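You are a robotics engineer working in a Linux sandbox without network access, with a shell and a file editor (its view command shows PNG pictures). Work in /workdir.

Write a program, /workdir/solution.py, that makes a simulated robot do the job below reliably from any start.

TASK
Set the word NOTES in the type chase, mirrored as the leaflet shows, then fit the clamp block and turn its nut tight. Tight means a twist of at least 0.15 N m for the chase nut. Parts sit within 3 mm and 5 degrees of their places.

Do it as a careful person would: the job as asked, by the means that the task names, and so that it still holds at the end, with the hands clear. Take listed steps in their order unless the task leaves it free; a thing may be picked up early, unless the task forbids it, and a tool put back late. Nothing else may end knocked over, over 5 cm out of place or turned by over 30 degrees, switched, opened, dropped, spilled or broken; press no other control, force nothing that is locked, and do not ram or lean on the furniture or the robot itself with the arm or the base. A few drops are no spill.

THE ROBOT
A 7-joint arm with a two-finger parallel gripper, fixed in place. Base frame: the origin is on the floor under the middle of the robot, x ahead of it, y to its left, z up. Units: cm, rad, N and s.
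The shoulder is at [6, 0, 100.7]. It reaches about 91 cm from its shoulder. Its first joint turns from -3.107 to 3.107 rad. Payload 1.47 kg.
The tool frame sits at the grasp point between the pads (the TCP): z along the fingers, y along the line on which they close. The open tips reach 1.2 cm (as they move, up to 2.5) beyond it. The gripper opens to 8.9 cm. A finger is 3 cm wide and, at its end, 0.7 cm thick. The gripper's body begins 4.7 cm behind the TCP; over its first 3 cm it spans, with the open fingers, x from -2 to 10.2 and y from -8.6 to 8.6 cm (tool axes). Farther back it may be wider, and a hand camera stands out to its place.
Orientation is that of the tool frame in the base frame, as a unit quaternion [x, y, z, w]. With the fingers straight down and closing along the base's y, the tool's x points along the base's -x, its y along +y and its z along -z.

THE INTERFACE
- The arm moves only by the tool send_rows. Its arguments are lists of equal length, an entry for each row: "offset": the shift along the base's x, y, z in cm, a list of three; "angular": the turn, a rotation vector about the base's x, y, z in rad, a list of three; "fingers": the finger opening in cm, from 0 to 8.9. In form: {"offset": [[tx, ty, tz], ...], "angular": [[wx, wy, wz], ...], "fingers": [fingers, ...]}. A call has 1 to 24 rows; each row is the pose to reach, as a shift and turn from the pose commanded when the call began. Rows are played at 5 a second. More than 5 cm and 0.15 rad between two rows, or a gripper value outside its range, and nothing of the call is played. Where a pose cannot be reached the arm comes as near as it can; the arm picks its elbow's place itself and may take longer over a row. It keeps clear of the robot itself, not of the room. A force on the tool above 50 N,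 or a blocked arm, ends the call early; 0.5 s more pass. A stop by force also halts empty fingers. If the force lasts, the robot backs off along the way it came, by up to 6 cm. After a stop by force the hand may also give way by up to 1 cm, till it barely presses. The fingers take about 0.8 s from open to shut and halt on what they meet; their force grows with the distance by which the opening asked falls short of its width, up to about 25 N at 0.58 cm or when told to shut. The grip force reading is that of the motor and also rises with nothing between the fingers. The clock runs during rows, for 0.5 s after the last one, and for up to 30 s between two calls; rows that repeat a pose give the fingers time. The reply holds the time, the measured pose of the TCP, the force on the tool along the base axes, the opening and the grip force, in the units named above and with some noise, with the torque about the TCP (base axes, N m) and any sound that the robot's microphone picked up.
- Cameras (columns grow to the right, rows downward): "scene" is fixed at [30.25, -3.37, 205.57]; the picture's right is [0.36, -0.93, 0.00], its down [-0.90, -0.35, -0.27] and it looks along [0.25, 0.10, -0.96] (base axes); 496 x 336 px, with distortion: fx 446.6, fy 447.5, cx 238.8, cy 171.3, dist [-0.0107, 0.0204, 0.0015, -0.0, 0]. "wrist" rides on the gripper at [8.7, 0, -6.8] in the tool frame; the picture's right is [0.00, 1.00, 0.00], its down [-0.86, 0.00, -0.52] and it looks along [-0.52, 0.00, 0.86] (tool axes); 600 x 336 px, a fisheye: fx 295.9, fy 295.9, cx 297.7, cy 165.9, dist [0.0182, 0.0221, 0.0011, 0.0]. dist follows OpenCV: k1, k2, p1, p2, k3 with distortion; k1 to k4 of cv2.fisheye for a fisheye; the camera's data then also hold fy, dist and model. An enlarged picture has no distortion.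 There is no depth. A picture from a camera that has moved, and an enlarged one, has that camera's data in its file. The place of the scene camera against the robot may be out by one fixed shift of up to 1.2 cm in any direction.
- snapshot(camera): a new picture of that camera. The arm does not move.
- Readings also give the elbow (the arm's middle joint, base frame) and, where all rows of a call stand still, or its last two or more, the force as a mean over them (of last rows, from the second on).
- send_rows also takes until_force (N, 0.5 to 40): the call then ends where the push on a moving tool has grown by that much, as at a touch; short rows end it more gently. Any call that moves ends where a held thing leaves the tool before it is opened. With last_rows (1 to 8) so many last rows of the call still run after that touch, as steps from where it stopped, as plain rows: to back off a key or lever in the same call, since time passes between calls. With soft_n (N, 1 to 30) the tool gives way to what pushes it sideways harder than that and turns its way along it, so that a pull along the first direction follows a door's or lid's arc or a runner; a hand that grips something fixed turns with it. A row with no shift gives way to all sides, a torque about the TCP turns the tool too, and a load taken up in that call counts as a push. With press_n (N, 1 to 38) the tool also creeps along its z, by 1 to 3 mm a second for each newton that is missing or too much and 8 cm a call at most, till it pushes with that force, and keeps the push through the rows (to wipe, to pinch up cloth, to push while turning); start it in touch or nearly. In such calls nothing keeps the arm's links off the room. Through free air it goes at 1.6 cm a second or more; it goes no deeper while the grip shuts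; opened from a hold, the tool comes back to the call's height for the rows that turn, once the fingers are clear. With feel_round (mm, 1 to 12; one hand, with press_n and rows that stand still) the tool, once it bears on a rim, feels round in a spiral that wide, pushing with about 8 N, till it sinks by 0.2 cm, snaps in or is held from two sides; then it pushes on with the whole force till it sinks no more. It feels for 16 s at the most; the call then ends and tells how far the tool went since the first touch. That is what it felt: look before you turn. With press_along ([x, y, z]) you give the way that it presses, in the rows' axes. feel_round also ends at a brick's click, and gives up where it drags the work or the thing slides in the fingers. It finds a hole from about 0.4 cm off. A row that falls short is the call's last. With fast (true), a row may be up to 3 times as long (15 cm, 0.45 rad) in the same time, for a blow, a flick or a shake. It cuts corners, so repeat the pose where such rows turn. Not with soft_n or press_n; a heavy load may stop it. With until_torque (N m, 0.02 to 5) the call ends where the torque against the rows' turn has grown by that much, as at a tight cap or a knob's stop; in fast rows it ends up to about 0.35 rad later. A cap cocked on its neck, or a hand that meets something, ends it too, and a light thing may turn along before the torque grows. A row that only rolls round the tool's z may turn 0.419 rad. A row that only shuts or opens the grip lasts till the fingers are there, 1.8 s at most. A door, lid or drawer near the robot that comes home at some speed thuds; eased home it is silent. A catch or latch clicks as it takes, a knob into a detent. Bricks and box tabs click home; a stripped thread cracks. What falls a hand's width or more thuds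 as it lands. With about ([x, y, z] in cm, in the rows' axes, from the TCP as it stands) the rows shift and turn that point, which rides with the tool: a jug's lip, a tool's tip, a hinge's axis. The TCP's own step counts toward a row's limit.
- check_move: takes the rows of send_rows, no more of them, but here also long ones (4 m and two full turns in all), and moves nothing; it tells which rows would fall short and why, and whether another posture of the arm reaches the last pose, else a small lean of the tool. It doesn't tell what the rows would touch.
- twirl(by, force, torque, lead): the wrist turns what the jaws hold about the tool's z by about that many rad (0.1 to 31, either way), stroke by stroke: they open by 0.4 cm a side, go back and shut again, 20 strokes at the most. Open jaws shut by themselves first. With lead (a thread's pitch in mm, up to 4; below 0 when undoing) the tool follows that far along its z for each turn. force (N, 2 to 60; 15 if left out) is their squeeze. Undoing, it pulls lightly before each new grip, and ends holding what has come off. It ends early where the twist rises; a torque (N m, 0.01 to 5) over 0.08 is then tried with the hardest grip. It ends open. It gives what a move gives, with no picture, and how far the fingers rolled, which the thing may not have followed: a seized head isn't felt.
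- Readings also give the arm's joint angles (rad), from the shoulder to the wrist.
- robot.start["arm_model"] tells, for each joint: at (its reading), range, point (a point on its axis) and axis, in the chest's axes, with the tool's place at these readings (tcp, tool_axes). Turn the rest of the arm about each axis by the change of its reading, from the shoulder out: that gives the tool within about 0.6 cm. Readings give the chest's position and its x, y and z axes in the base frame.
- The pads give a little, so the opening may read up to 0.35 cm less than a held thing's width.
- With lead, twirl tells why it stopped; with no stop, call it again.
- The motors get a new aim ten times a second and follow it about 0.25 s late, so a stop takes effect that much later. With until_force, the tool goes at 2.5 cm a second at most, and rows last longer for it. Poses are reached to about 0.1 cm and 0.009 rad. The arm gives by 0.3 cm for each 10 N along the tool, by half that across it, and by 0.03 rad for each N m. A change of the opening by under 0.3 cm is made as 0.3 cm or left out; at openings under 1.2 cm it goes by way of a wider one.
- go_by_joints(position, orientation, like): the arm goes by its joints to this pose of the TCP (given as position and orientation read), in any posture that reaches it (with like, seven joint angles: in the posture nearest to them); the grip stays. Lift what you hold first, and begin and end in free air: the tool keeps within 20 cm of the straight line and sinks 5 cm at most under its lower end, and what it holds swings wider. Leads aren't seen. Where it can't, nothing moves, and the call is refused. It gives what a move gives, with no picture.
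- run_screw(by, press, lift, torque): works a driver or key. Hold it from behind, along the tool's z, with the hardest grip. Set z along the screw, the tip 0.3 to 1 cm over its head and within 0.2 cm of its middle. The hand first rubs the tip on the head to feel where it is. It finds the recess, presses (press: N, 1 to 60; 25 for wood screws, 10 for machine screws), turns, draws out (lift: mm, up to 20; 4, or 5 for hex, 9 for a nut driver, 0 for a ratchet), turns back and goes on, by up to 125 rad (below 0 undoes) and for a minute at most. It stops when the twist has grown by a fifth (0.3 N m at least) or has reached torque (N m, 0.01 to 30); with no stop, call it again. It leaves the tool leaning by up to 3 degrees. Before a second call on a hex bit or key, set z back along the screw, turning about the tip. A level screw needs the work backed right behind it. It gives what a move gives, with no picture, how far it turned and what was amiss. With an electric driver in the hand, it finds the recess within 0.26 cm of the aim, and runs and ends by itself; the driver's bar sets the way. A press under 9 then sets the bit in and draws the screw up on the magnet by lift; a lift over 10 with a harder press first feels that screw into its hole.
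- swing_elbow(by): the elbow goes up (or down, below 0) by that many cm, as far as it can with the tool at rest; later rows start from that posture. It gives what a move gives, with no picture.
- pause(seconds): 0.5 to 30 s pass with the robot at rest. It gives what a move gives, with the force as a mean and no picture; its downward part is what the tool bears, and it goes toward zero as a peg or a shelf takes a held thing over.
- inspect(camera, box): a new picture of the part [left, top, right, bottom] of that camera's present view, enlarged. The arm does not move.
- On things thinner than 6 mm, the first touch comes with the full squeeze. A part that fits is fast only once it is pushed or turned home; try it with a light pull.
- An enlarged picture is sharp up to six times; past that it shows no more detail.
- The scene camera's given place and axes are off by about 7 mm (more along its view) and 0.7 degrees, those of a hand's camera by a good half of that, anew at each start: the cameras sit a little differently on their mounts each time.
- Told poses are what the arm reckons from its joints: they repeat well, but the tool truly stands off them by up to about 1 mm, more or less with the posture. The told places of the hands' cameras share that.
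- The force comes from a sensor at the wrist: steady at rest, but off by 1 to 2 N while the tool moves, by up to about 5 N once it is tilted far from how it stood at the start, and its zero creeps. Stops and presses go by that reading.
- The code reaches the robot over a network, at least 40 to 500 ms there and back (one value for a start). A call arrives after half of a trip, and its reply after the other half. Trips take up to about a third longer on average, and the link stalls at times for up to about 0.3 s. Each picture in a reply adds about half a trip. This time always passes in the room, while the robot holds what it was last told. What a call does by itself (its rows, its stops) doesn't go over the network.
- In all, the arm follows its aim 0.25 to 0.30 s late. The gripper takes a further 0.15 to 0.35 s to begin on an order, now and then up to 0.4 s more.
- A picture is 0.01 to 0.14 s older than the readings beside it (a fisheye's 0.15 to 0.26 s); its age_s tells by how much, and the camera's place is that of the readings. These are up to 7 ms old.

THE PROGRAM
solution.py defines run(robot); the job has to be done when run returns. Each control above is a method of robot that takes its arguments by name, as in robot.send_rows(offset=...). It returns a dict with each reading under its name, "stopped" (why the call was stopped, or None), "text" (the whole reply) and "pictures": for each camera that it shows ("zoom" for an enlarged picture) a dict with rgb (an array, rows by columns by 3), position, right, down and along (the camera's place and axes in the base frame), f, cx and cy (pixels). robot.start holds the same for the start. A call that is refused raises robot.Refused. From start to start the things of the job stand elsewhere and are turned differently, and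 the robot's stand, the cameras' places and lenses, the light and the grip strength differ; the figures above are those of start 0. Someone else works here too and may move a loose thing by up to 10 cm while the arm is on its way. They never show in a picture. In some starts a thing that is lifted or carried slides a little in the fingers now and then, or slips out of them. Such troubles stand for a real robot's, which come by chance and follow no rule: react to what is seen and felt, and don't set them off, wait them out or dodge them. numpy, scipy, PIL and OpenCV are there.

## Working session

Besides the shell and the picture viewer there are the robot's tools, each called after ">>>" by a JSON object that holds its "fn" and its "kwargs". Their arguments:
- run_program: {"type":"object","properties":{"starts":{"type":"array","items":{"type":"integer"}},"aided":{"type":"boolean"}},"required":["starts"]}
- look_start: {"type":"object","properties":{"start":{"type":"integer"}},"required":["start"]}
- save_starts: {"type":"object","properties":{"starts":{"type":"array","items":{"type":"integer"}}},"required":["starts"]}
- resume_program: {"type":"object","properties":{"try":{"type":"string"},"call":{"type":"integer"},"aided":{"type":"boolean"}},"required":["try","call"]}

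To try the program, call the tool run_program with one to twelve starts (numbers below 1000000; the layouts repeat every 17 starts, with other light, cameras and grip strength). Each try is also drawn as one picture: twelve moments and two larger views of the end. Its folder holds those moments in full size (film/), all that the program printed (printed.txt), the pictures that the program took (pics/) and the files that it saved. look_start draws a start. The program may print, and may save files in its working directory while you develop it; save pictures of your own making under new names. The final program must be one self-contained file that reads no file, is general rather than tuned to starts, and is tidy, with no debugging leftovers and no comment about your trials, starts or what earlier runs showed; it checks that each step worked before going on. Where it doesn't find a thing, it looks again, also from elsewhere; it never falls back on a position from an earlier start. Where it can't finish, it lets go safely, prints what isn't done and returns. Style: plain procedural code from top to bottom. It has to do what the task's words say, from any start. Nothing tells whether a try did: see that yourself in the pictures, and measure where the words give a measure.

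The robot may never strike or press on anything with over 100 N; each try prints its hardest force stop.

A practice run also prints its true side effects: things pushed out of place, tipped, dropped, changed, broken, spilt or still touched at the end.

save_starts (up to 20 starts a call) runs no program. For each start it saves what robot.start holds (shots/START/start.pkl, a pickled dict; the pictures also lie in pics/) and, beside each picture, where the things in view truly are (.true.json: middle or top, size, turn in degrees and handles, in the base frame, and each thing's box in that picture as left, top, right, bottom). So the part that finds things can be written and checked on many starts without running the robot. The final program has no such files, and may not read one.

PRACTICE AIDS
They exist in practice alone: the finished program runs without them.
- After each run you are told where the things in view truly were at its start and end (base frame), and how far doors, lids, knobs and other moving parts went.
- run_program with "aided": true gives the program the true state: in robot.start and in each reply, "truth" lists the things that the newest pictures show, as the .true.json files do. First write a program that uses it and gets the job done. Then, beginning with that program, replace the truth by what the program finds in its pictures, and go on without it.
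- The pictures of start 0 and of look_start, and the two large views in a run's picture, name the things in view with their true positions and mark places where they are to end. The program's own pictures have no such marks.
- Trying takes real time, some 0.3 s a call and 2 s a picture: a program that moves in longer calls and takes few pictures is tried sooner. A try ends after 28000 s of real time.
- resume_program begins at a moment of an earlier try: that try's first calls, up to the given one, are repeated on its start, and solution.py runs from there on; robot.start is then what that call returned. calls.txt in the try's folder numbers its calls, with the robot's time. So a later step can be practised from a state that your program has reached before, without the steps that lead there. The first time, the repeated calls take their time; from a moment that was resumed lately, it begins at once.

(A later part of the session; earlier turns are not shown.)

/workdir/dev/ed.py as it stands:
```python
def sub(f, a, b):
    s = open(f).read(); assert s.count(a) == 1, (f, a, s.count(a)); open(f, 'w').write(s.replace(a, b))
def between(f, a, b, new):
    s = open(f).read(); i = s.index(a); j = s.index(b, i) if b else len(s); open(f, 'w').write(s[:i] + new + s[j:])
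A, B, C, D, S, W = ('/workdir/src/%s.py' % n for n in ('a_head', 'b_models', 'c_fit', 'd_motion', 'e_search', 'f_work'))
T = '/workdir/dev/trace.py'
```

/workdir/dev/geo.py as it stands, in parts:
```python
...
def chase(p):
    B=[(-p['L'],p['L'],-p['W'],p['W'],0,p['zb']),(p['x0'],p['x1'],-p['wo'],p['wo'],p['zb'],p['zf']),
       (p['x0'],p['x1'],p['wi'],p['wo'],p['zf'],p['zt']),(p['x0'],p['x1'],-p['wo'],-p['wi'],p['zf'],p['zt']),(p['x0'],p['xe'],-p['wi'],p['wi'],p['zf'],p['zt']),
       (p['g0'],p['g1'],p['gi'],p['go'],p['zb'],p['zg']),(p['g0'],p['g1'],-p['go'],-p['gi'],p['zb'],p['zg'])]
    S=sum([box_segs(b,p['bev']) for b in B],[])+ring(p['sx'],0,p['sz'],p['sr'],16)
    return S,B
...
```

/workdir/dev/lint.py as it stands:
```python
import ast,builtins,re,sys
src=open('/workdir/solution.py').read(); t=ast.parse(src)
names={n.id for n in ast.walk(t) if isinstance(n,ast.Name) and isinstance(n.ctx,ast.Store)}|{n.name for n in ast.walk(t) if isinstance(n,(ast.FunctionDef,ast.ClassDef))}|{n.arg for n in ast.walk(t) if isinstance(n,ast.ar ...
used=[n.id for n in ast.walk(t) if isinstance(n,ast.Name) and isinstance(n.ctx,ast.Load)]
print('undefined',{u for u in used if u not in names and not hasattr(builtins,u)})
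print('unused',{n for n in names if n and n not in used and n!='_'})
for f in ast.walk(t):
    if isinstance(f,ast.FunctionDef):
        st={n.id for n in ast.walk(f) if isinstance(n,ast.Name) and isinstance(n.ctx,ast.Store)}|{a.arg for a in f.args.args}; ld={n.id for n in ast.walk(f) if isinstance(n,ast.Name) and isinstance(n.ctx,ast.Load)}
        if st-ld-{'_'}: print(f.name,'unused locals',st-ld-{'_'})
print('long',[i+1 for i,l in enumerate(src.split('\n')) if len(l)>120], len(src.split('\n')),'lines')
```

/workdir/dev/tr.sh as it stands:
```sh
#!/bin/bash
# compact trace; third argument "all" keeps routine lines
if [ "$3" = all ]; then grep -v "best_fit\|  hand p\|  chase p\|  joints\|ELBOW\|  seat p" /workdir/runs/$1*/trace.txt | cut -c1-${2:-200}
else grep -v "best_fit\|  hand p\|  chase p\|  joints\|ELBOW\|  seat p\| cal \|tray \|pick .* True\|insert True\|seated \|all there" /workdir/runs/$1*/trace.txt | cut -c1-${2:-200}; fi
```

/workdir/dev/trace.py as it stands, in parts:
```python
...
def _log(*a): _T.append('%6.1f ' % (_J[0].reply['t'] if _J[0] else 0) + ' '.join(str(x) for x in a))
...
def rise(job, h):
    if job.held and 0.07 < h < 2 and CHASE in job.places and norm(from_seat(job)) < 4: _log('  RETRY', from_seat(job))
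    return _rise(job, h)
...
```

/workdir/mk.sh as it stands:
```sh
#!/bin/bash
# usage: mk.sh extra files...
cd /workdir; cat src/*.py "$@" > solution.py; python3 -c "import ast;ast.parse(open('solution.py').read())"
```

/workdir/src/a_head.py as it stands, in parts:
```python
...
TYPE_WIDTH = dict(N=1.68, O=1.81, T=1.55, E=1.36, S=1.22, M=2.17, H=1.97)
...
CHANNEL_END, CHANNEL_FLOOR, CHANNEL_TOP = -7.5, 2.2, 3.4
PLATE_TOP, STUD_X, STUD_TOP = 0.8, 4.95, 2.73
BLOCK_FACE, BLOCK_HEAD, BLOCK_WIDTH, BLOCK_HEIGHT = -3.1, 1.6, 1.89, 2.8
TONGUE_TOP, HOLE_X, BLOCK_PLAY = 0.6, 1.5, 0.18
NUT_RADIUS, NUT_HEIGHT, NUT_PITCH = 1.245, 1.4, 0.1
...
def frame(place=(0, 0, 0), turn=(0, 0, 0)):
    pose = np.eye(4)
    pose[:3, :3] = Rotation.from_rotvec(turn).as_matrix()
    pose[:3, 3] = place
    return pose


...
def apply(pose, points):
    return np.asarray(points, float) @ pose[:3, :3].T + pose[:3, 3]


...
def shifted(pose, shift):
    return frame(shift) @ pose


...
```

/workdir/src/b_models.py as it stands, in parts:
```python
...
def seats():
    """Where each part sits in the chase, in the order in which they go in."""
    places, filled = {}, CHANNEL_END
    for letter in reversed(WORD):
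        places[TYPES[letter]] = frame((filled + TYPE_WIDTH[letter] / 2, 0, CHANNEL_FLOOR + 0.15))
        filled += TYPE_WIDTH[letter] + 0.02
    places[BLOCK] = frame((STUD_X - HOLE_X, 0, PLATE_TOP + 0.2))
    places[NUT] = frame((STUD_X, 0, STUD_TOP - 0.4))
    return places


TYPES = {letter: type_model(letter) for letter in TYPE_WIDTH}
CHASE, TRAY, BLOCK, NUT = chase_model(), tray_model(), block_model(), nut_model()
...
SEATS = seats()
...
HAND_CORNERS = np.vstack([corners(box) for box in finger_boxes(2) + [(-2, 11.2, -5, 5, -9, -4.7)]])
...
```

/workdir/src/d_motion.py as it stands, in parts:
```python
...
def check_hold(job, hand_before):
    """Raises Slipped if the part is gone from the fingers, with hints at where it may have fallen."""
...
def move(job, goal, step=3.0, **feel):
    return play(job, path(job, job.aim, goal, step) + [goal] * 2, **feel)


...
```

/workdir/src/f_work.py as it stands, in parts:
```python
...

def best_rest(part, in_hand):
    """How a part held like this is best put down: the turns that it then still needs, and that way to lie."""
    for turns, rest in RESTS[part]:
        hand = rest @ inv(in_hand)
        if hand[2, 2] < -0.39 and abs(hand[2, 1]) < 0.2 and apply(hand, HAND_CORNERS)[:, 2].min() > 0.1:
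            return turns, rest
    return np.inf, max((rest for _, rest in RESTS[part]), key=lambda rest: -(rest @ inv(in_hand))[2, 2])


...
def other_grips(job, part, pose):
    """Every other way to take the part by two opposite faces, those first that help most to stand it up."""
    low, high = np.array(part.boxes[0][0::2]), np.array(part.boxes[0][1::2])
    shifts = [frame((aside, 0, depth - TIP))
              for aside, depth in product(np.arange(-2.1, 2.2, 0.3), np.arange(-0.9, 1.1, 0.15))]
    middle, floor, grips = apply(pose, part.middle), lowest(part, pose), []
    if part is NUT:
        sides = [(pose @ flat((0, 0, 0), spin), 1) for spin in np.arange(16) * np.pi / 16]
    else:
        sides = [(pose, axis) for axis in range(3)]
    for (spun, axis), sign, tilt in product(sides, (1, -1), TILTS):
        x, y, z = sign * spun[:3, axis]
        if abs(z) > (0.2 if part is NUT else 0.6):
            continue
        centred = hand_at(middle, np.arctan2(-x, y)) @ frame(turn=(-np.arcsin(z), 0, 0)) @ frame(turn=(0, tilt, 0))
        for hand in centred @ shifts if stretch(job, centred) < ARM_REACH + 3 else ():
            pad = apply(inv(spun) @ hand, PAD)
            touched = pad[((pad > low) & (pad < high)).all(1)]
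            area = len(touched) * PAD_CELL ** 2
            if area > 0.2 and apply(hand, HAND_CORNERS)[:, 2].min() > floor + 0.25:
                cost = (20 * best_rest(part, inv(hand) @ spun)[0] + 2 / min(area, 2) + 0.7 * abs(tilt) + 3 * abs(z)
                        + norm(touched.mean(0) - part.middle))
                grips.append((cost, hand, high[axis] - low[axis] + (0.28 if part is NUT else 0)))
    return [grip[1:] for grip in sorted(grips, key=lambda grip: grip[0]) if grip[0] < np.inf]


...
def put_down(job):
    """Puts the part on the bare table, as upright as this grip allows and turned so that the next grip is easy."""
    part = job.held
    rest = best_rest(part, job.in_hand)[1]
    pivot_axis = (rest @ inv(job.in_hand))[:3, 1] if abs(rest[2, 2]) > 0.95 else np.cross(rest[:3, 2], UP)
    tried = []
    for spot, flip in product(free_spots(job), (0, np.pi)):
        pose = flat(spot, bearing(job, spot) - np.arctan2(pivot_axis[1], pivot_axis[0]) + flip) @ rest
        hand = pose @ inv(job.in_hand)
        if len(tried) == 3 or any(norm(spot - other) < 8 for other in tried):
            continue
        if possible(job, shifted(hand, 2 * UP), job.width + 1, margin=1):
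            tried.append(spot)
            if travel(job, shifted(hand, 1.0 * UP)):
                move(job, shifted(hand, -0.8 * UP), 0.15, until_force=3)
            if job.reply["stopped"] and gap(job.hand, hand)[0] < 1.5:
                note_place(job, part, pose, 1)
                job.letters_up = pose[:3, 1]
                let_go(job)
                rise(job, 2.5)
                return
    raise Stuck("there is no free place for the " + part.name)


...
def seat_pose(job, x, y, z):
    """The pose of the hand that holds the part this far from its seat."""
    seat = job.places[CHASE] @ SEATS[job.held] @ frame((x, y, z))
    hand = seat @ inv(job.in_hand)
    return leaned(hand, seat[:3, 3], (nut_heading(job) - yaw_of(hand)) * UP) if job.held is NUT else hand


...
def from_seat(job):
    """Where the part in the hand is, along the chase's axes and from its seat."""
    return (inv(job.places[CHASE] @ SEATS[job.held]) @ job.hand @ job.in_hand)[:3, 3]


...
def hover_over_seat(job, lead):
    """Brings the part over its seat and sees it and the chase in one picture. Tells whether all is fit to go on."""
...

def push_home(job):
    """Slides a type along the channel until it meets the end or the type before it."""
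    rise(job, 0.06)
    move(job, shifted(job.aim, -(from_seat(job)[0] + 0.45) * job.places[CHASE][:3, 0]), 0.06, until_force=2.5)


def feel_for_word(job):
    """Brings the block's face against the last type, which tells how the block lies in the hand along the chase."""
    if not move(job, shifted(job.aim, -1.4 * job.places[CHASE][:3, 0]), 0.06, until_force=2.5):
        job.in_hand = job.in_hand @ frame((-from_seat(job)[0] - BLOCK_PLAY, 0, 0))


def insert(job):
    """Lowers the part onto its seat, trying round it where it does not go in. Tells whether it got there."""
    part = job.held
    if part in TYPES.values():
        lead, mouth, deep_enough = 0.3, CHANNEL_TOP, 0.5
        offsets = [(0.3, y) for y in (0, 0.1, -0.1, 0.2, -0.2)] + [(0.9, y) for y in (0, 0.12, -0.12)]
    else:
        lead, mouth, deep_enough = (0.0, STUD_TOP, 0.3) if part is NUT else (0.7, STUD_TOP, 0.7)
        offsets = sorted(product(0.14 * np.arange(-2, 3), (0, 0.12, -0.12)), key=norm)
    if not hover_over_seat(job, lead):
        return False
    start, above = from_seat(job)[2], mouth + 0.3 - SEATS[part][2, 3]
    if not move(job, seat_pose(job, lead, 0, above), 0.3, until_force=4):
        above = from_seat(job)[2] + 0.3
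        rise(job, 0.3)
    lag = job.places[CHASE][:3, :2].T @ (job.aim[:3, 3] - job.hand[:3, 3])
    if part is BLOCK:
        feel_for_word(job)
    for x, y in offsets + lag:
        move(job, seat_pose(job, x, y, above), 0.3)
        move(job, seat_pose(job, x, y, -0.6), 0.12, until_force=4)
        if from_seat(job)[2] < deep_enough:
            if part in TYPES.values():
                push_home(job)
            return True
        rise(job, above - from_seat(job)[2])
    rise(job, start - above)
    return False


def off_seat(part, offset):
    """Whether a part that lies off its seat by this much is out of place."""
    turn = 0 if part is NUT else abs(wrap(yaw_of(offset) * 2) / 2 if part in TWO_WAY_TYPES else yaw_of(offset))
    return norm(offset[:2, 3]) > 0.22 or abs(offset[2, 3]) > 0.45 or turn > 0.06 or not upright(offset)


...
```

```bash
cd /workdir && python3 - <<'EOF'
exec(open('dev/ed.py').read())
sub(A,'''BLOCK_FACE, BLOCK_HEAD, BLOCK_WIDTH, BLOCK_HEIGHT = -3.1, 1.6, 1.89, 2.8
TONGUE_TOP, HOLE_X, BLOCK_PLAY = 0.6, 1.5, 0.18''','''BLOCK_FACE, BLOCK_HEAD, BLOCK_WIDTH, BLOCK_HEIGHT = -3.07, 1.55, 1.88, 2.98
TONGUE_TOP, HOLE_X, BLOCK_PLAY = 0.76, 1.49, 0.18''')
between(W,'def push_home(job):','def off_seat(','''def push_home(job):
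    """Slides a type along the channel until it meets the end or the type before it."""
    rise(job, 0.06)
    for _ in range(3):
        move(job, shifted(job.aim, -(from_seat(job)[0] + 0.45) * job.places[CHASE][:3, 0]), 0.06, until_force=2.5)
        if from_seat(job)[0] < 0.12:
            break


def feel_for_word(job):
    """Brings the block's face against the last type, which tells how the block lies in the hand along the chase."""
    touched = not move(job, shifted(job.aim, -1.4 * job.places[CHASE][:3, 0]), 0.06, until_force=2.5)
    error = from_seat(job)[0] + BLOCK_PLAY
    if touched and abs(error) < 0.4:
        job.in_hand = job.in_hand @ frame((-error, 0, 0))


def insert(job):
    """Lowers the part onto its seat, trying round it where it does not go in. Tells whether it got there."""
    part = job.held
    if part in TYPES.values():
        lead, mouth, deep_enough = 0.3, CHANNEL_TOP, 0.5
        offsets = [(0.3, y) for y in (0, 0.1, -0.1, 0.2, -0.2)] + [(0.9, y) for y in (0, 0.12, -0.12)]
    else:
        lead, mouth, deep_enough = (0.0, STUD_TOP, 0.3) if part is NUT else (0.7, STUD_TOP, 0.7)
        offsets = sorted(product(0.11 * np.arange(-2, 3), repeat=2), key=norm)[:21]
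    if not hover_over_seat(job, lead):
        return False
    start, above = from_seat(job)[2], mouth + 0.55 - SEATS[part][2, 3]
    if not move(job, seat_pose(job, lead, 0, above), 0.3, until_force=4):
        above = from_seat(job)[2] + 0.3
        rise(job, 0.3)
    job.aim = job.hand  # the rows that follow then make up for what the arm falls short
    if part is BLOCK:
        feel_for_word(job)
    for x, y in offsets:
        move(job, seat_pose(job, x, y, above), 0.3)
        move(job, seat_pose(job, x, y, -0.6), 0.12, until_force=4)
        if from_seat(job)[2] < deep_enough:
            if part in TYPES.values():
                push_home(job)
            return True
        rise(job, above - from_seat(job)[2])
    rise(job, start - above)
    return False


''')
sub(B,'places[TYPES[letter]] = frame((filled + TYPE_WIDTH[letter] / 2, 0, CHANNEL_FLOOR + 0.15))','places[TYPES[letter]] = frame((filled + TYPE_WIDTH[letter] / 2, 0, CHANNEL_FLOOR + 0.2))')
EOF
./mk.sh dev/trace.py; python3 dev/lint.py
```

```text
undefined set()
unused {'__init__', 'tangent', '__getattr__'}
_tg unused locals {'job'}
long [1613, 1616, 1621, 1629, 1633, 1635, 1636, 1638, 1650, 1654, 1660, 1664, 1680] 1681 lines
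```

>>> {"fn": "run_program", "kwargs": {"starts": [28,25,1,3]}}

```text
start 28: the program ran to its end; ended at 720 s after 375 calls; force stops 0; side effects: none; picture: runs/029_start28/film.png
truly, at the start (base frame, cm): letter s type middle [35.9, 55.1, 75.7], turned -53.0 degrees; letter e type middle [23.1, 61.1, 75.7], turned -53.0 degrees; letter t type middle [29.9, 63.1, 75.7], turned -53.0 degrees; letter o type middle [29.1, 53.1, 75.7], turned -53.0 degrees; letter n type middle [32.1, 49.1, 75.7], turned -53.0 degrees; clamp block middle [58.4, 21.8, 75.5], turned -146.0 degrees; chase nut middle [79.4, 38.8, 74.7], turned -118.0 degrees; letter m type middle [26.1, 57.1, 75.7], turned -53.0 degrees; type tray middle [30.3, 57.1, 74.5], turned -53.0 degrees; letter h type middle [32.9, 59.1, 75.7], turned -53.0 degrees
truly, at the end (base frame, cm): letter s type middle [46.7, 46.4, 77.6], turned -45.0 degrees; letter e type middle [47.6, 45.5, 77.6], turned -45.0 degrees; letter t type middle [48.6, 44.4, 77.6], turned -45.0 degrees; letter o type middle [49.8, 43.2, 77.6], turned -45.0 degrees; letter n type middle [51.1, 42.0, 77.6], turned -45.0 degrees; clamp block middle [53.9, 39.1, 76.5], turned -45.0 degrees; chase nut middle [55.0, 38.0, 76.5], turned -104.0 degrees; type chase middle [51.5, 41.5, 75.8], turned -45.0 degrees; leaflet middle [64.8, 61.5, 87.3], turned -48.0 degrees; letter h type middle [32.9, 59.1, 75.7], turned -53.0 degrees; type tray middle [30.3, 57.1, 74.5], turned -53.0 degrees; letter m type middle [26.1, 57.1, 75.7], turned -53.0 degrees
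The clamp block is not where it was seen.
The nut is not where it was seen.
NOTES is set and clamped; the nut took 0.37 N m.

start 25: the program ran to its end; ended at 554 s after 290 calls; force stops 0; side effects: none; picture: runs/029_start25/film.png
truly, at the start (base frame, cm): letter s type middle [76.1, 12.4, 75.7], turned -96.0 degrees; letter e type middle [70.8, 25.5, 75.7], turned -96.0 degrees; letter t type middle [77.1, 22.4, 75.7], turned -96.0 degrees; letter o type middle [69.8, 15.6, 75.7], turned -96.0 degrees; letter n type middle [69.3, 10.6, 75.7], turned -96.0 degrees; clamp block middle [72.2, -30.9, 75.5], turned -46.0 degrees; chase nut middle [54.2, -14.4, 74.7], turned -84.0 degrees
truly, at the end (base frame, cm): letter s type middle [71.0, -0.1, 77.6], turned -91.0 degrees; letter e type middle [71.0, -1.4, 77.6], turned -91.0 degrees; letter t type middle [70.9, -2.9, 77.6], turned -91.0 degrees; letter o type middle [70.9, -4.6, 77.6], turned -91.0 degrees; letter n type middle [70.9, -6.4, 77.6], turned -91.0 degrees; clamp block middle [70.8, -10.3, 76.5], turned -91.0 degrees; chase nut middle [70.7, -11.9, 76.5], turned -94.0 degrees; type chase middle [70.8, -7.0, 75.8], turned -91.0 degrees; leaflet middle [96.5, -3.7, 87.3], turned -93.0 degrees; letter h type middle [76.6, 17.4, 75.7], turned -96.0 degrees; type tray middle [73.3, 17.7, 74.5], turned -96.0 degrees; letter m type middle [70.3, 20.5, 75.7], turned -96.0 degrees
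NOTES is set and clamped; the nut took 0.24 N m.

start 1: the program ran to its end; ended at 488 s after 261 calls; force stops 0; side effects: none; picture: runs/029_start1/film.png
truly, at the start (base frame, cm): letter s type middle [70.1, 22.4, 75.7], turned -101.0 degrees; letter e type middle [65.9, 35.9, 75.7], turned -101.0 degrees; letter t type middle [72.0, 32.2, 75.7], turned -101.0 degrees; letter o type middle [64.0, 26.1, 75.7], turned -101.0 degrees; letter n type middle [63.1, 21.2, 75.7], turned -101.0 degrees; clamp block middle [73.8, -6.0, 75.5], turned -44.0 degrees; chase nut middle [64.2, -13.2, 74.7], turned -137.0 degrees; letter m type middle [65.0, 31.0, 75.7], turned -101.0 degrees; type tray middle [67.8, 27.9, 74.5], turned -101.0 degrees; letter h type middle [71.0, 27.3, 75.7], turned -101.0 degrees
truly, at the end (base frame, cm): letter s type middle [65.8, 9.9, 77.6], turned -90.0 degrees; letter e type middle [65.8, 8.5, 77.6], turned -90.0 degrees; letter t type middle [65.8, 7.0, 77.6], turned -90.0 degrees; letter o type middle [65.8, 5.3, 77.6], turned -90.0 degrees; letter n type middle [65.8, 3.6, 77.6], turned -90.0 degrees; clamp block middle [65.8, -0.5, 76.5], turned -89.0 degrees; chase nut middle [65.7, -2.0, 76.5], turned -150.0 degrees; type chase middle [65.8, 3.0, 75.8], turned -90.0 degrees; leaflet middle [91.9, -4.7, 87.3], turned -89.0 degrees; letter h type middle [71.0, 27.3, 75.7], turned -101.0 degrees; type tray middle [67.8, 27.9, 74.5], turned -101.0 degrees; letter m type middle [65.0, 31.0, 75.7], turned -101.0 degrees
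NOTES is set and clamped; the nut took 0.29 N m.

start 3: the program ran to its end; ended at 547 s after 277 calls; force stops 0; side effects: none; picture: runs/029_start3/film.png
truly, at the start (base frame, cm): letter s type middle [63.2, 24.8, 75.7], turned -104.0 degrees; letter e type middle [59.9, 38.6, 75.7], turned -104.0 degrees; letter t type middle [65.7, 34.5, 75.7], turned -104.0 degrees; letter o type middle [57.4, 28.9, 75.7], turned -104.0 degrees; letter n type middle [56.2, 24.0, 75.7], turned -104.0 degrees; clamp block middle [64.2, -8.8, 75.5], turned -149.0 degrees; chase nut middle [78.4, 11.7, 74.7], turned 31.0 degrees; letter m type middle [58.7, 33.7, 75.7], turned -104.0 degrees; type tray middle [61.2, 30.5, 74.5], turned -104.0 degrees; letter h type middle [64.4, 29.7, 75.7], turned -104.0 degrees; type chase middle [70.8, 8.0, 75.8], turned -90.0 degrees
truly, at the end (base frame, cm): letter s type middle [70.8, 14.9, 77.6], turned -90.0 degrees; letter e type middle [70.8, 13.5, 77.6], turned -90.0 degrees; letter t type middle [70.8, 12.1, 77.6], turned -90.0 degrees; letter o type middle [70.8, 10.4, 77.6], turned -90.0 degrees; letter n type middle [70.8, 8.6, 77.6], turned -90.0 degrees; clamp block middle [70.8, 4.6, 76.5], turned -90.0 degrees; chase nut middle [70.8, 3.0, 76.5], turned -110.0 degrees; type chase middle [70.8, 8.0, 75.8], turned -90.0 degrees; leaflet middle [95.6, 5.7, 87.3], turned -91.0 degrees; letter h type middle [64.4, 29.7, 75.7], turned -104.0 degrees; type tray middle [61.2, 30.5, 74.5], turned -104.0 degrees; letter m type middle [58.7, 33.7, 75.7], turned -104.0 degrees
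NOTES is set and clamped; the nut took 0.22 N m.
```

```bash
cd /workdir && for s in 28 25 1 3; do echo "== $s"; dev/tr.sh 029_start$s/ 170; done 2>&1 | head -90
```

```text
== 28
grep: /workdir/runs/029_start28/*/trace.txt: No such file or directory
== 25
grep: /workdir/runs/029_start25/*/trace.txt: No such file or directory
== 1
grep: /workdir/runs/029_start1/*/trace.txt: No such file or directory
== 3
grep: /workdir/runs/029_start3/*/trace.txt: No such file or directory
```

View /workdir/runs/029_start28/film.png

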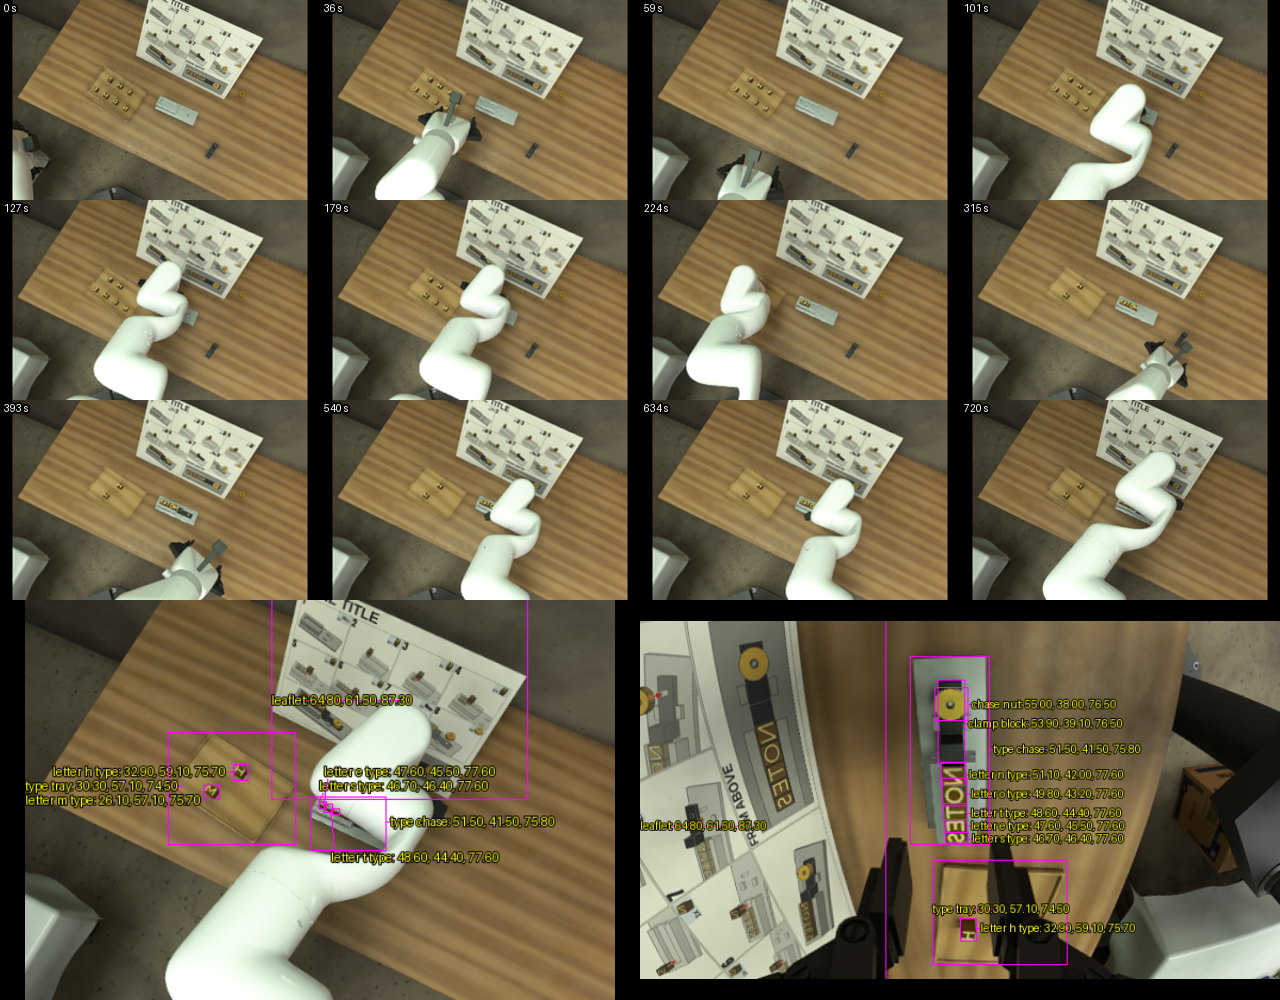

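```bash
cd /workdir && cat > dev/tr.sh <<'EOF'
#!/bin/bash
# compact trace; third argument "all" keeps routine lines
for d in /workdir/runs/$1; do echo "== $(basename $d)"
if [ "$3" = all ]; then grep -v "best_fit\|  hand p\|  chase p\|  joints\|ELBOW\|  seat p" $d/trace.txt | cut -c1-${2:-200}
else grep -v "best_fit\|  hand p\|  chase p\|  joints\|ELBOW\|  seat p\| cal \|tray \|pick .* True\|insert True\|seated \|all there\|^real\|JOINTS FAILED" $d/trace.txt | tr -s ' ' | cut -c1-${2:-200}; fi
done
EOF
dev/tr.sh '029*' 170
```

```text
== 029_start1
 86.6 SLID p20 [0.64 0.96 0.96 0.96 0.96] [-0.24 0.01 -0.03] [ 0.1 0.4 -0. ] 1.89
 136.2 GRIP type T lean 0.25 roll -0.00 2.97
 141.5 GRIP type T lean 0.05 roll 0.04 2.97
 274.0 felt [-0.01 0. 0. ] [0.7, -1.8, -0.6]
 465.9 twist 0.290 turns 5.98 0.29/2.31
== 029_start25
 128.4 GRIP type T lean 0.25 roll 0.00 2.6500000000000004
 135.1 GRIP type T lean 0.25 roll 0.00 2.6500000000000004
 143.3 CANNOT SEAT 0.25 0.0
 157.1 PUT DOWN [60.49 39.82 79.58] lean 0.25 [0.349, 0.965, 0.347, 1.147, -0.045, 1.087, -1.625]
 214.1 SLID p34 [0.69 0.99 0.99 0.99 0.99] [-0.24 -0. -0.07] [-0.1 0.4 0.1] 1.89
 257.1 SLID p38 [0.61 0.98 0.98 0.98 0.98] [-0.23 -0.01 -0.06] [-0.2 0.5 0.3] 1.89
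 291.7 GRIP clamp block lean 0.01 roll 0.00 2.98
 321.1 felt [0.15 0. 0. ] [0.0, -1.2, -1.3]
 529.0 twist 0.240 turns 6.33 0.00/2.48 -0.01/2.48 -0.01/2.48 -0.03/2.48 0.01/2.48 0.15/2.48 0.04/2.48 -0.07/2.37 0.23/2.31
== 029_start28
 162.6 RETRY [0.33 0.01 1. ]
 167.3 RETRY [0.3 0.02 1.09]
 310.2 pick clamp block False 4.0
 351.0 felt [ 0.03 -0. 0. ] [0.9, -0.5, -0.4]
 439.3 GRIP nut lean 0.95 roll -0.00 3.5800000000000005
 452.6 GRIP nut lean 0.95 roll -0.00 3.5800000000000005
 461.9 SLID p71 [0.92 0.94 0.94 0.94 0.95] [ 0.01 -0. 0.28] [-0.4 0. 0.6] 2.48
 461.9 CANNOT SEAT 0.95 0.8484910108230957
 475.5 PUT DOWN [57.87 21.05 79.5 ] lean 0.62 [0.764, 0.642, -0.206, 1.74, -0.581, 0.998, -0.962]
 475.5 GRIP nut lean 0.50 roll 0.00 3.5800000000000005
 479.6 pick nut False 4.56
 696.3 twist 0.370 turns 6.11 0.17/2.48 0.06/2.48 -0.03/2.39 0.33/2.32
== 029_start3
 275.3 felt [0.08 0. 0. ] [0.2, -0.5, -1.4]
 285.2 GRIP nut lean 0.25 roll 0.00 3.5800000000000005
 293.6 GRIP nut lean 0.25 roll -0.00 3.5800000000000005
 298.6 PLAY short None [0.28 1.86] [0.1, 0.4, -0.3] [0.246, 1.332, -0.379, 0.368, 0.316, 1.426, 0.948]
 316.5 CANNOT SEAT 0.25 0.9606861757651262
 334.0 PUT DOWN [ 61.02 -12.53 79.6 ] lean 0.25 [-0.52, 0.602, 0.44, 1.785, -0.635, 0.932, -1.072]
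 523.8 twist 0.220 turns 6.00 0.23/2.32
```

```bash
cd /workdir && awk '$1>295 && $1<345 || $1>450 && $1<530' runs/029_start28/trace.txt | tr -s ' ' | cut -c1-170; grep "block" runs/029_start28/trace.txt | head -3
```

```text
 304.7 seat p47 type S [0.9] [ 0.02 0.01 -0. ] [-0. 0. 0.1]
 304.7 seat p47 type E [0.87] [ 0.02 0.02 -0. ] [0. 0. 0.1]
 304.7 seat p47 type T [0.85] [ 0.02 -0.05 0. ] [-0. 0. 1.1]
 304.7 seat p47 type O [0.82] [-0.01 -0.03 0. ] [ 0. 0. -0.8]
 304.7 seat p47 type N [0.86] [ 0.01 -0.01 -0. ] [0. 0. 0.5]
 304.7 all there []
 310.2 best_fit p49 clamp block 0.16 [58.97 21.68 73.68] [ -0. -0. -148.4]
 310.2 pick clamp block False 4.0
 315.5 joints [0.525, -0.005, -0.133, 2.545, -0.049, -0.058, 0.042]
 316.7 best_fit p51 clamp block 0.92 [63.68 24.61 74.03] [ 0. -0. -147.]
 316.7 best_fit p52 type H 0.00 [52.44 19.15 73.87] [ 0. 0. -48.6]
 325.6 joints [0.396, 0.208, 0.012, 1.925, -0.003, 1.004, -0.168]
 329.4 best_fit p53 clamp block 0.93 [63.58 24.56 73.83] [ 0. 0. -147.1]
 337.7 pick clamp block True 1.88
 337.7 hand p54 [0.88 0.88 0.88 0.77 0.66] [ 0. -0.01 0. ] [-0.6 -0. 0. ] 1.88
 342.5 hand p55 [0.91 0.94 0.94 0.46 0.79] [ 0. -0. 0.] [ 0. 0. -0.1] 1.88
 342.5 chase p55 [0.85 0.86] [0.08 0.01 0. ] [0. 0. 0.2]
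 452.6 best_fit p70 nut 0.95 [79.52 38.87 74.03] [ 0. -0. 2.3]
 452.6 GRIP nut lean 0.95 roll -0.00 3.5800000000000005
 461.9 pick nut True 2.48
 461.9 SLID p71 [0.92 0.94 0.94 0.94 0.95] [ 0.01 -0. 0.28] [-0.4 0. 0.6] 2.48
 461.9 CANNOT SEAT 0.95 0.8484910108230957
 475.5 PUT DOWN [57.87 21.05 79.5 ] lean 0.62 [0.764, 0.642, -0.206, 1.74, -0.581, 0.998, -0.962]
 475.5 GRIP nut lean 0.50 roll 0.00 3.5800000000000005
 479.6 best_fit p72 nut 0.36 [58.8 18.03 75.02] [-49.6 -79.8 -49.6]
 479.6 pick nut False 4.56
 485.2 joints [-0.374, -0.07, 0.836, 2.573, 0.607, -0.049, -0.489]
 486.3 best_fit p74 nut 0.88 [59.29 17.34 74. ] [-0. -0. -0.]
 486.3 best_fit p75 type H 0.00 [53.07 18.33 74.16] [ 0. 0. -36.]
 495.5 joints [0.3, 0.206, 0.016, 1.929, -0.003, 1.002, -2.039]
 499.3 best_fit p76 nut 0.99 [59.22 17.31 73.92] [0. 0. 0.]
 507.6 pick nut True 2.48
 507.6 hand p77 [0.94 1. 1. 1. 1. ] [-0.05 -0. 0.13] [-0.2 -0.2 0.2] 2.48
 511.0 hand p78 [1. 1. 1. 1. 1.] [-0. -0. -0.] [-0.1 0. -0.1] 2.48
 511.0 chase p78 [0.8 0.8] [-0.02 -0.02 0. ] [ 0. -0. -0.1]
 518.0 insert True [-0.08 -0.01 0.18]
 521.4 chase p79 [0.77 0.77] [ 0.02 -0.01 0. ] [ 0. -0. -0.2]
 521.4 seat p79 nut [0.99] [-0.01 -0.01 0. ] [-0. 0. 0.]
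 521.4 seated nut [-0.01 -0.01 0. ] [-0. 0. 0.]
  21.0   best_fit p5 clamp block 0.83 [58.4  21.77 73.94] [  -0.    -0.  -146.1]
 310.2   best_fit p49 clamp block 0.16 [58.97 21.68 73.68] [  -0.    -0.  -148.4]
 310.2 pick clamp block False 4.0
```

```bash
cd /workdir && python3 - <<'EOF'
exec(open('dev/ed.py').read())
sub(W,'''def best_rest(part, in_hand):
    """How a part held like this is best put down: the turns that it then still needs, and that way to lie."""''','''def best_rest(part, in_hand, tip_room):
    """How a part held like this is best put down: the turns that it then still needs, and that way to lie."""''')
sub(W,"apply(hand, HAND_CORNERS)[:, 2].min() > 0.1:","apply(hand, HAND_CORNERS)[:, 2].min() > tip_room:")
sub(W,'''                cost = (20 * best_rest(part, inv(hand) @ spun)[0] + 2 / min(area, 2) + 0.7 * abs(tilt) + 3 * abs(z)
                        + norm(touched.mean(0) - part.middle))''','''                cost = (20 * best_rest(part, inv(hand) @ spun, 0.1)[0] + 2 / min(area, 2) + 0.7 * abs(tilt)
                        + 3 * abs(z) + norm(touched.mean(0) - part.middle))''')
sub(W,"rest = best_rest(part, job.in_hand)[1]","rest = best_rest(part, job.in_hand, -0.25)[1]")
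EOF
cat > dev/drop.py <<'EOF'

# ---- dev: let parts fall on purpose while they are carried to the chase
_rng = np.random.default_rng(); _done = set(); _armed = [False]
_hos = hover_over_seat
def hover_over_seat(job, lead):
    _armed[0] = job.held not in _done and _rng.random() < 0.55; _done.add(job.held)
    try: return _hos(job, lead)
    finally: _armed[0] = False
_play1 = play
def play(job, poses, **k):
    if _armed[0] and len(poses) > 4 and job.held:
        _armed[0] = False; n = int(_rng.integers(2, len(poses) + 1)); _play1(job, poses[:n])
        part, job.held = job.held, None; w = job.width
        job.opening = w + 0.8; _play1(job, [job.aim] * 3); job.opening = 0; _play1(job, [job.aim] * 4)
        _log('DROP', part.name, 'of', n, len(poses), apply(job.hand @ job.in_hand, part.middle), 'in chase', apply(inv(job.places[CHASE]) @ job.hand @ job.in_hand, part.middle), 'in tray', apply(inv(job.places[TRAY]) @ job.hand @ job.in_hand, part.middle)[:2])
        job.held = part; job.reply['stopped'] = 'the held thing left the tool'; check_hold(job, job.hand)
    return _play1(job, poses, **k)
EOF
./mk.sh dev/trace.py dev/drop.py
```

```text
(no output)
```

>>> {"fn": "run_program", "kwargs": {"starts": [2,5,6,7]}}

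```text
start 2: the program ran to its end; ended at 621 s after 265 calls; force stops 0; side effects: none; picture: runs/030_start2/film.png
truly, at the start (base frame, cm): letter s type middle [50.2, 19.0, 75.7], turned -60.0 degrees; letter e type middle [38.3, 26.6, 75.7], turned -60.0 degrees; letter t type middle [45.3, 27.7, 75.7], turned -60.0 degrees; letter o type middle [43.3, 17.9, 75.7], turned -60.0 degrees; letter n type middle [45.7, 13.6, 75.7], turned -60.0 degrees; clamp block middle [46.0, -21.1, 75.5], turned -24.0 degrees; chase nut middle [59.8, -9.8, 74.7], turned 74.0 degrees; type chase middle [50.8, -2.0, 75.8], turned -90.0 degrees; leaflet middle [76.8, -0.7, 87.3], turned -89.0 degrees; letter m type middle [40.8, 22.2, 75.7], turned -60.0 degrees; type tray middle [44.9, 21.7, 74.5], turned -60.0 degrees; letter h type middle [47.8, 23.3, 75.7], turned -60.0 degrees
truly, at the end (base frame, cm): letter s type middle [50.8, 4.9, 77.6], turned -90.0 degrees; letter e type middle [50.8, 3.6, 77.6], turned -90.0 degrees; letter t type middle [50.8, 2.1, 77.6], turned -90.0 degrees; letter o type middle [50.8, 0.4, 77.6], turned -90.0 degrees; letter n type middle [50.8, -1.4, 77.6], turned -90.0 degrees; clamp block middle [52.5, -5.9, 76.4], turned -55.0 degrees; chase nut middle [59.8, -9.8, 74.7], turned 74.0 degrees; type chase middle [50.8, -2.0, 75.8], turned -90.0 degrees; leaflet middle [76.8, -0.7, 87.3], turned -89.0 degrees; type tray middle [44.9, 21.7, 74.5], turned -60.0 degrees; letter h type middle [47.8, 23.3, 75.7], turned -60.0 degrees; letter m type middle [40.7, 22.3, 75.7], turned -61.0 degrees
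The type E has slipped out of the fingers.
The clamp block has slipped out of the fingers.
Stopped: there is no room to take the clamp block
Not done: the clamp block is not in its place; the nut is not in its place; the nut is not tight

start 5: the program ran to its end; ended at 965 s after 460 calls; force stops 0; side effects: none; picture: runs/030_start5/film.png
truly, at the start (base frame, cm): letter s type middle [59.3, 17.0, 75.7], turned -59.0 degrees; letter e type middle [47.2, 24.3, 75.7], turned -59.0 degrees; letter t type middle [54.2, 25.5, 75.7], turned -59.0 degrees; letter o type middle [52.4, 15.7, 75.7], turned -59.0 degrees; letter n type middle [54.9, 11.4, 75.7], turned -59.0 degrees; clamp block middle [62.1, -28.2, 75.5], turned -139.0 degrees; chase nut middle [49.9, -10.0, 74.7], turned 16.0 degrees; type chase middle [60.8, -7.0, 75.8], turned -90.0 degrees; letter m type middle [49.8, 20.0, 75.7], turned -59.0 degrees; type tray middle [53.9, 19.5, 74.5], turned -59.0 degrees
truly, at the end (base frame, cm): letter s type middle [60.6, -0.1, 77.6], turned -90.0 degrees; letter e type middle [60.7, -1.4, 77.6], turned -90.0 degrees; letter t type middle [60.7, -2.9, 77.6], turned -90.0 degrees; letter o type middle [60.7, -4.6, 77.6], turned -90.0 degrees; letter n type middle [60.7, -6.4, 77.6], turned 90.0 degrees; clamp block middle [60.8, -10.4, 76.5], turned -89.0 degrees; chase nut middle [60.8, -11.9, 76.5], turned -76.0 degrees; type chase middle [60.7, -7.0, 75.8], turned -90.0 degrees; leaflet middle [83.2, -0.9, 87.3], turned -76.0 degrees; type tray middle [53.9, 19.5, 74.5], turned -59.0 degrees; letter h type middle [56.7, 21.2, 75.7], turned -59.0 degrees; letter m type middle [49.8, 20.0, 75.7], turned -59.0 degrees
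The type N is not where it was seen.
The type N has slipped out of the fingers.
The fingers did not get the type N.
The clamp block has slipped out of the fingers.
The nut has slipped out of the fingers.
NOTES is set and clamped; the nut took 0.24 N m.

start 6: the program ran to its end; ended at 1081 s after 495 calls; force stops 0; side effects: none; picture: runs/030_start6/film.png
truly, at the start (base frame, cm): letter s type middle [62.7, 16.3, 75.7], turned -87.0 degrees; letter e type middle [55.3, 28.4, 75.7], turned -87.0 degrees; letter t type middle [62.1, 26.3, 75.7], turned -87.0 degrees; letter o type middle [55.9, 18.4, 75.7], turned -87.0 degrees; letter n type middle [56.2, 13.4, 75.7], turned -87.0 degrees; clamp block middle [70.1, -2.9, 75.5], turned -124.0 degrees; chase nut middle [45.1, -10.3, 74.7], turned -43.0 degrees; type chase middle [60.8, -2.0, 75.8], turned -90.0 degrees; letter m type middle [55.6, 23.4, 75.7], turned -87.0 degrees; type tray middle [59.1, 21.1, 74.5], turned -87.0 degrees; letter h type middle [62.4, 21.3, 75.7], turned -87.0 degrees
truly, at the end (base frame, cm): letter s type middle [60.8, 4.9, 77.6], turned 90.0 degrees; letter e type middle [60.8, 3.5, 77.6], turned -90.0 degrees; letter t type middle [60.8, 2.1, 77.6], turned -90.0 degrees; letter o type middle [60.8, 0.4, 77.6], turned -90.0 degrees; letter n type middle [60.8, -1.4, 77.6], turned -90.0 degrees; clamp block middle [60.8, -5.5, 76.5], turned -90.0 degrees; chase nut middle [60.8, -7.0, 76.5], turned -57.0 degrees; type chase middle [60.8, -2.0, 75.8], turned -90.0 degrees; leaflet middle [86.0, -3.3, 87.3], turned -89.0 degrees; letter h type middle [62.4, 21.3, 75.7], turned -87.0 degrees; type tray middle [59.1, 21.1, 74.5], turned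 -87.0 degrees; letter m type middle [55.6, 23.4, 75.7], turned -87.0 degrees
The type S has slipped out of the fingers.
The type E has slipped out of the fingers.
The type E is not where it was seen.
The type T has slipped out of the fingers.
NOTES is set and clamped; the nut took 0.38 N m.

start 7: the program ran to its end; ended at 2247 s after 966 calls; force stops 0; side effects: none; picture: runs/030_start7/film.png
truly, at the start (base frame, cm): letter s type middle [54.4, 12.0, 75.7], turned -94.0 degrees; letter e type middle [48.6, 24.9, 75.7], turned -94.0 degrees; letter t type middle [55.1, 22.0, 75.7], turned -94.0 degrees; letter o type middle [48.0, 14.9, 75.7], turned -94.0 degrees; letter n type middle [47.6, 9.9, 75.7], turned -94.0 degrees; clamp block middle [57.3, -34.2, 75.5], turned 90.0 degrees; chase nut middle [71.4, -4.8, 74.7], turned -156.0 degrees; type chase middle [60.8, -7.0, 75.8], turned -90.0 degrees; letter h type middle [54.7, 17.0, 75.7], turned -94.0 degrees; type tray middle [51.4, 17.2, 74.5], turned -94.0 degrees; letter m type middle [48.3, 19.9, 75.7], turned -94.0 degrees
truly, at the end (base frame, cm): letter s type middle [60.8, -0.1, 77.6], turned -90.0 degrees; letter e type middle [60.8, -1.5, 77.6], turned -90.0 degrees; letter t type middle [60.8, -2.9, 77.6], turned -90.0 degrees; letter o type middle [60.8, -4.6, 77.6], turned 90.0 degrees; letter n type middle [60.8, -6.4, 77.6], turned -90.0 degrees; clamp block middle [60.9, -10.5, 76.5], turned -90.0 degrees; chase nut middle [60.8, -12.0, 76.5], turned -113.0 degrees; type chase middle [60.8, -7.0, 75.8], turned -90.0 degrees; leaflet middle [86.0, -3.7, 87.3], turned -91.0 degrees; letter h type middle [54.6, 17.1, 75.7], turned -94.0 degrees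; type tray middle [51.3, 17.4, 74.5], turned -94.0 degrees; letter m type middle [48.2, 20.1, 75.7], turned -94.0 degrees
The type S has slipped out of the fingers.
The type E has slipped out of the fingers.
The type E is not where it was seen.
The type T has slipped out of the fingers.
The type O has slipped out of the fingers.
The fingers did not get the type O.
The nut has slipped out of the fingers.
Stopped: the nut would not go in
Not done: the nut is not in its place; the nut is not tight
```

```bash
cd /workdir && dev/tr.sh '030_start2' 190; dev/tr.sh '030_start7' 190 | grep -v RETRY | head -90
```

```text
== 030_start2
 136.3 SLID p24 [0.55 0.97 0.97 0.97 0.97] [-0.2 -0. -0.03] [-0.2 0.4 0.2] 1.87
 223.8 ANYWAY [36, 37, 38] type E [45.19 21.51 74.27] 0.94 mid [44.89 21.28 75.01] up [-1. -0.01 0.01] z [0.59 0.81 0.01]
 259.4 CANNOT SEAT 1.55 -6.575175504293256
 274.4 PUT DOWN [38.1 47.06 79.48] lean 0.02 [0.777, 0.56, 0.215, 1.806, -0.131, 0.792, 1.648]
 274.4 GRIP type E lean 1.12 roll 0.00 2.97
 280.6 GRIP type E lean 1.12 roll -0.00 2.97
 291.3 CANNOT SEAT 0.45 0.0
 313.2 PUT DOWN [36.57 48.08 80.01] lean 0.45 [1.119, 0.599, 0.038, 1.735, -0.579, 0.967, -1.009]
 371.5 SLID p49 [0.56 0.92 0.92 0.92 0.97] [ 0.06 0. -0.34] [-0.1 0.4 0.1] 1.87
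 418.6 SLID p52 [0.52 0.97 0.97 0.97 0.97] [-0.2 0.02 -0.01] [0.5 0.4 0.3] 1.87
 586.7 ANYWAY [72, 73, 74] clamp block [50.77 -3.76 81.05] 0.77 mid [52.09 -2.77 73.03] up [ 0.02 -0.98 0.19] z [-0.98 -0.01 0.19]
== 030_start7
 146.0 ANYWAY [31, 32, 33] type S [55.7 9.52 80.67] 0.92 mid [55.75 9.44 75.42] up [0. 0. 1.] z [ 0. -0. 1.]
 268.3 ANYWAY [48, 49, 50] type E [59.53 6.96 74.27] 0.64 mid [59.06 6.54 74.9 ] up [-0.16 -0.93 -0.33] z [ 0.66 0.67 -0.33]
 268.3 ANYWAY [48, 49, 50] type E [59.53 6.96 74.27] 0.69 mid [59.02 6.6 75.29] up [ 0.86 0.33 -0.38] z [-0.88 -0.29 -0.38]
 268.3 GRIP type E lean 0.63 roll -0.38 3.3000000000000003
 305.3 GRIP type E lean 0.39 roll 0.38 3.3000000000000003
 325.0 SLID p52 [0.4 0.67 0.63 0.65 0.64] [-0.62 -1.51 0.13] [-0.2 -0.7 1.4] 1.4
 325.0 CANNOT SEAT 1.56 -1.7675377159605148
 341.0 PUT DOWN [ 51.41 -23.97 80.82] lean 0.34 [-0.564, 0.6, 0.093, 1.646, -0.045, 1.239, 0.019]
 341.0 GRIP type E lean 1.12 roll 0.00 2.97
 350.1 pick type E False 4.0
 393.1 SLID p61 [0.68 0.9 0.9 0.9 0.9 ] [ 0.08 0.01 -0.19] [ 0.2 -1.1 -0.1] 1.87
 495.5 ANYWAY [79, 80, 81] type T [53.78 -2.54 74.27] 0.38 mid [57.95 -0.75 75.59] up [ 0.12 0.19 -0.97] z [ 0.22 0.04 -0.97]
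 495.5 ANYWAY [79, 80, 81] type T [53.78 -2.54 74.27] 0.32 mid [56.5 -5.18 74.91] up [-0.89 -0.1 -0.45] z [-0.89 0. -0.45]
 542.9 ANYWAY [82, 83, 84] type T [60.15 -0.36 80.72] 0.95 mid [60.09 0.04 79.56] up [-0. 0. 1.] z [-0. 0. 1.]
 678.3 ANYWAY [99, 100, 101] type O [ 61.28 -10.04 74.27] 0.97 mid [60.81 -9.46 76.03] up [-0.01 -0. -1. ] z [-0. -0.01 -1. ]
 678.3 GRIP type O lean 0.50 roll 0.00 2.97
 708.1 GRIP type O lean 0.50 roll 0.00 2.97
 717.3 CANNOT SEAT 0.50 -23.18049729566333
 735.2 PUT DOWN [ 47.99 -25.42 79.35] lean 1.07 [-1.089, 0.705, 0.185, 1.819, 0.848, 1.326, -2.515]
 735.2 GRIP type O lean 1.12 roll 0.00 2.97
 746.1 GRIP type O lean 1.12 roll -0.00 2.97
 751.1 PLAY short stopped in row 9: the arm was blocked (forearm on something outside); the commanded pose is now the measured one [1.93 0.05] [-0.4, 0.9, -0.2] [-0.103, 1.393, 0.141, 0.883,
 751.1 TEXT ['hardest press of base, trunk or arm so far: 50 N', 'stopped in row 9: the arm was blocked (forearm on something outside); the commanded pose is now the measured one']
 752.5 TEXT ['hardest press of base, trunk or arm so far: 50 N']
 754.4 TEXT ['hardest press of base, trunk or arm so far: 50 N']
 754.4 pick type O False 3.01
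 757.1 TEXT ['hardest press of base, trunk or arm so far: 50 N']
 761.1 TEXT ['hardest press of base, trunk or arm so far: 50 N']
 768.1 TEXT ['hardest press of base, trunk or arm so far: 50 N']
 772.3 TEXT ['hardest press of base, trunk or arm so far: 50 N']
 777.0 TEXT ['hardest press of base, trunk or arm so far: 50 N']
 781.6 TEXT ['hardest press of base, trunk or arm so far: 50 N']
 781.6 ANYWAY [109, 110, 111] type O [ 49.28 -23.79 74.27] 0.94 mid [ 48.98 -23.72 74.74] up [ 1. -0.01 0.01] z [0.48 0.88 0.01]
 781.6 GRIP type O lean 1.12 roll 0.00 2.97
 800.9 TEXT ['hardest press of base, trunk or arm so far: 50 N']
 804.0 TEXT ['hardest press of base, trunk or arm so far: 50 N']
 804.0 GRIP type O lean 1.12 roll -0.00 2.97
 806.7 TEXT ['hardest press of base, trunk or arm so far: 50 N']
 809.2 TEXT ['hardest press of base, trunk or arm so far: 50 N']
 811.0 TEXT ['hardest press of base, trunk or arm so far: 50 N']
 812.7 TEXT ['hardest press of base, trunk or arm so far: 50 N']
 812.7 CANNOT SEAT 0.45 0.0
 822.5 TEXT ['hardest press of base, trunk or arm so far: 50 N']
 825.4 TEXT ['hardest press of base, trunk or arm so far: 50 N']
 827.8 TEXT ['hardest press of base, trunk or arm so far: 50 N']
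 829.6 TEXT ['hardest press of base, trunk or arm so far: 50 N']
 831.3 TEXT ['hardest press of base, trunk or arm so far: 50 N']
 831.3 PUT DOWN [ 49.99 -21.76 79.75] lean 0.45 [-0.518, 0.419, 0.237, 2.039, -0.681, 0.935, -0.892]
 838.6 TEXT ['hardest press of base, trunk or arm so far: 50 N']
 840.3 TEXT ['hardest press of base, trunk or arm so far: 50 N']
 842.6 TEXT ['hardest press of base, trunk or arm so far: 50 N']
 845.2 TEXT ['hardest press of base, trunk or arm so far: 50 N']
 847.1 TEXT ['hardest press of base, trunk or arm so far: 50 N']
 848.8 TEXT ['hardest press of base, trunk or arm so far: 50 N']
 857.1 TEXT ['hardest press of base, trunk or arm so far: 50 N']
 860.3 TEXT ['hardest press of base, trunk or arm so far: 50 N']
 861.6 TEXT ['hardest press of base, trunk or arm so far: 50 N']
 863.6 TEXT ['hardest press of base, trunk or arm so far: 50 N']
 864.9 TEXT ['hardest press of base, trunk or arm so far: 50 N']
 866.3 TEXT ['hardest press of base, trunk or arm so far: 50 N']
 868.2 TEXT ['hardest press of base, trunk or arm so far: 50 N']
 869.6 TEXT ['hardest press of base, trunk or arm so far: 50 N']
 870.9 TEXT ['hardest press of base, trunk or arm so far: 50 N']
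 874.7 TEXT ['hardest press of base, trunk or arm so far: 50 N']
 876.0 TEXT ['hardest press of base, trunk or arm so far: 50 N']
 879.0 TEXT ['hardest press of base, trunk or arm so far: 50 N']
 881.0 TEXT ['hardest press of base, trunk or arm so far: 50 N']
 882.7 TEXT ['hardest press of base, trunk or arm so far: 50 N']
 885.2 TEXT ['hardest press of base, trunk or arm so far: 50 N']
 888.5 TEXT ['hardest press of base, trunk or arm so far: 50 N']
 896.0 TEXT ['hardest press of base, trunk or arm so far: 50 N']
 899.8 TEXT ['hardest press of base, trunk or arm so far: 50 N']
 908.0 TEXT ['hardest press of base, trunk or arm so far: 50 N']
 912.2 TEXT ['hardest press of base, trunk or arm so far: 50 N']
 913.8 TEXT ['hardest press of base, trunk or arm so far: 50 N']
 916.0 TEXT ['hardest press of base, trunk or arm so far: 50 N']
 918.5 TEXT ['hardest press of base, trunk or arm so far: 50 N']
 920.3 TEXT ['hardest press of base, trunk or arm so far: 50 N']
 922.0 TEXT ['hardest press of base, trunk or arm so far: 50 N']
 925.6 TEXT ['hardest press of base, trunk or arm so far: 50 N']
 928.9 TEXT ['hardest press of base, trunk or arm so far: 50 N']
 930.2 TEXT ['hardest press of base, trunk or arm so far: 50 N']
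 932.3 TEXT ['hardest press of base, trunk or arm so far: 50 N']
 933.6 TEXT ['hardest press of base, trunk or arm so far: 50 N']
 935.0 TEXT ['hardest press of base, trunk or arm so far: 50 N']
 936.9 TEXT ['hardest press of base, trunk or arm so far: 50 N']
 938.2 TEXT ['hardest press of base, trunk or arm so far: 50 N']
 939.5 TEXT ['hardest press of base, trunk or arm so far: 50 N']
 943.6 TEXT ['hardest press of base, trunk or arm so far: 50 N']
```

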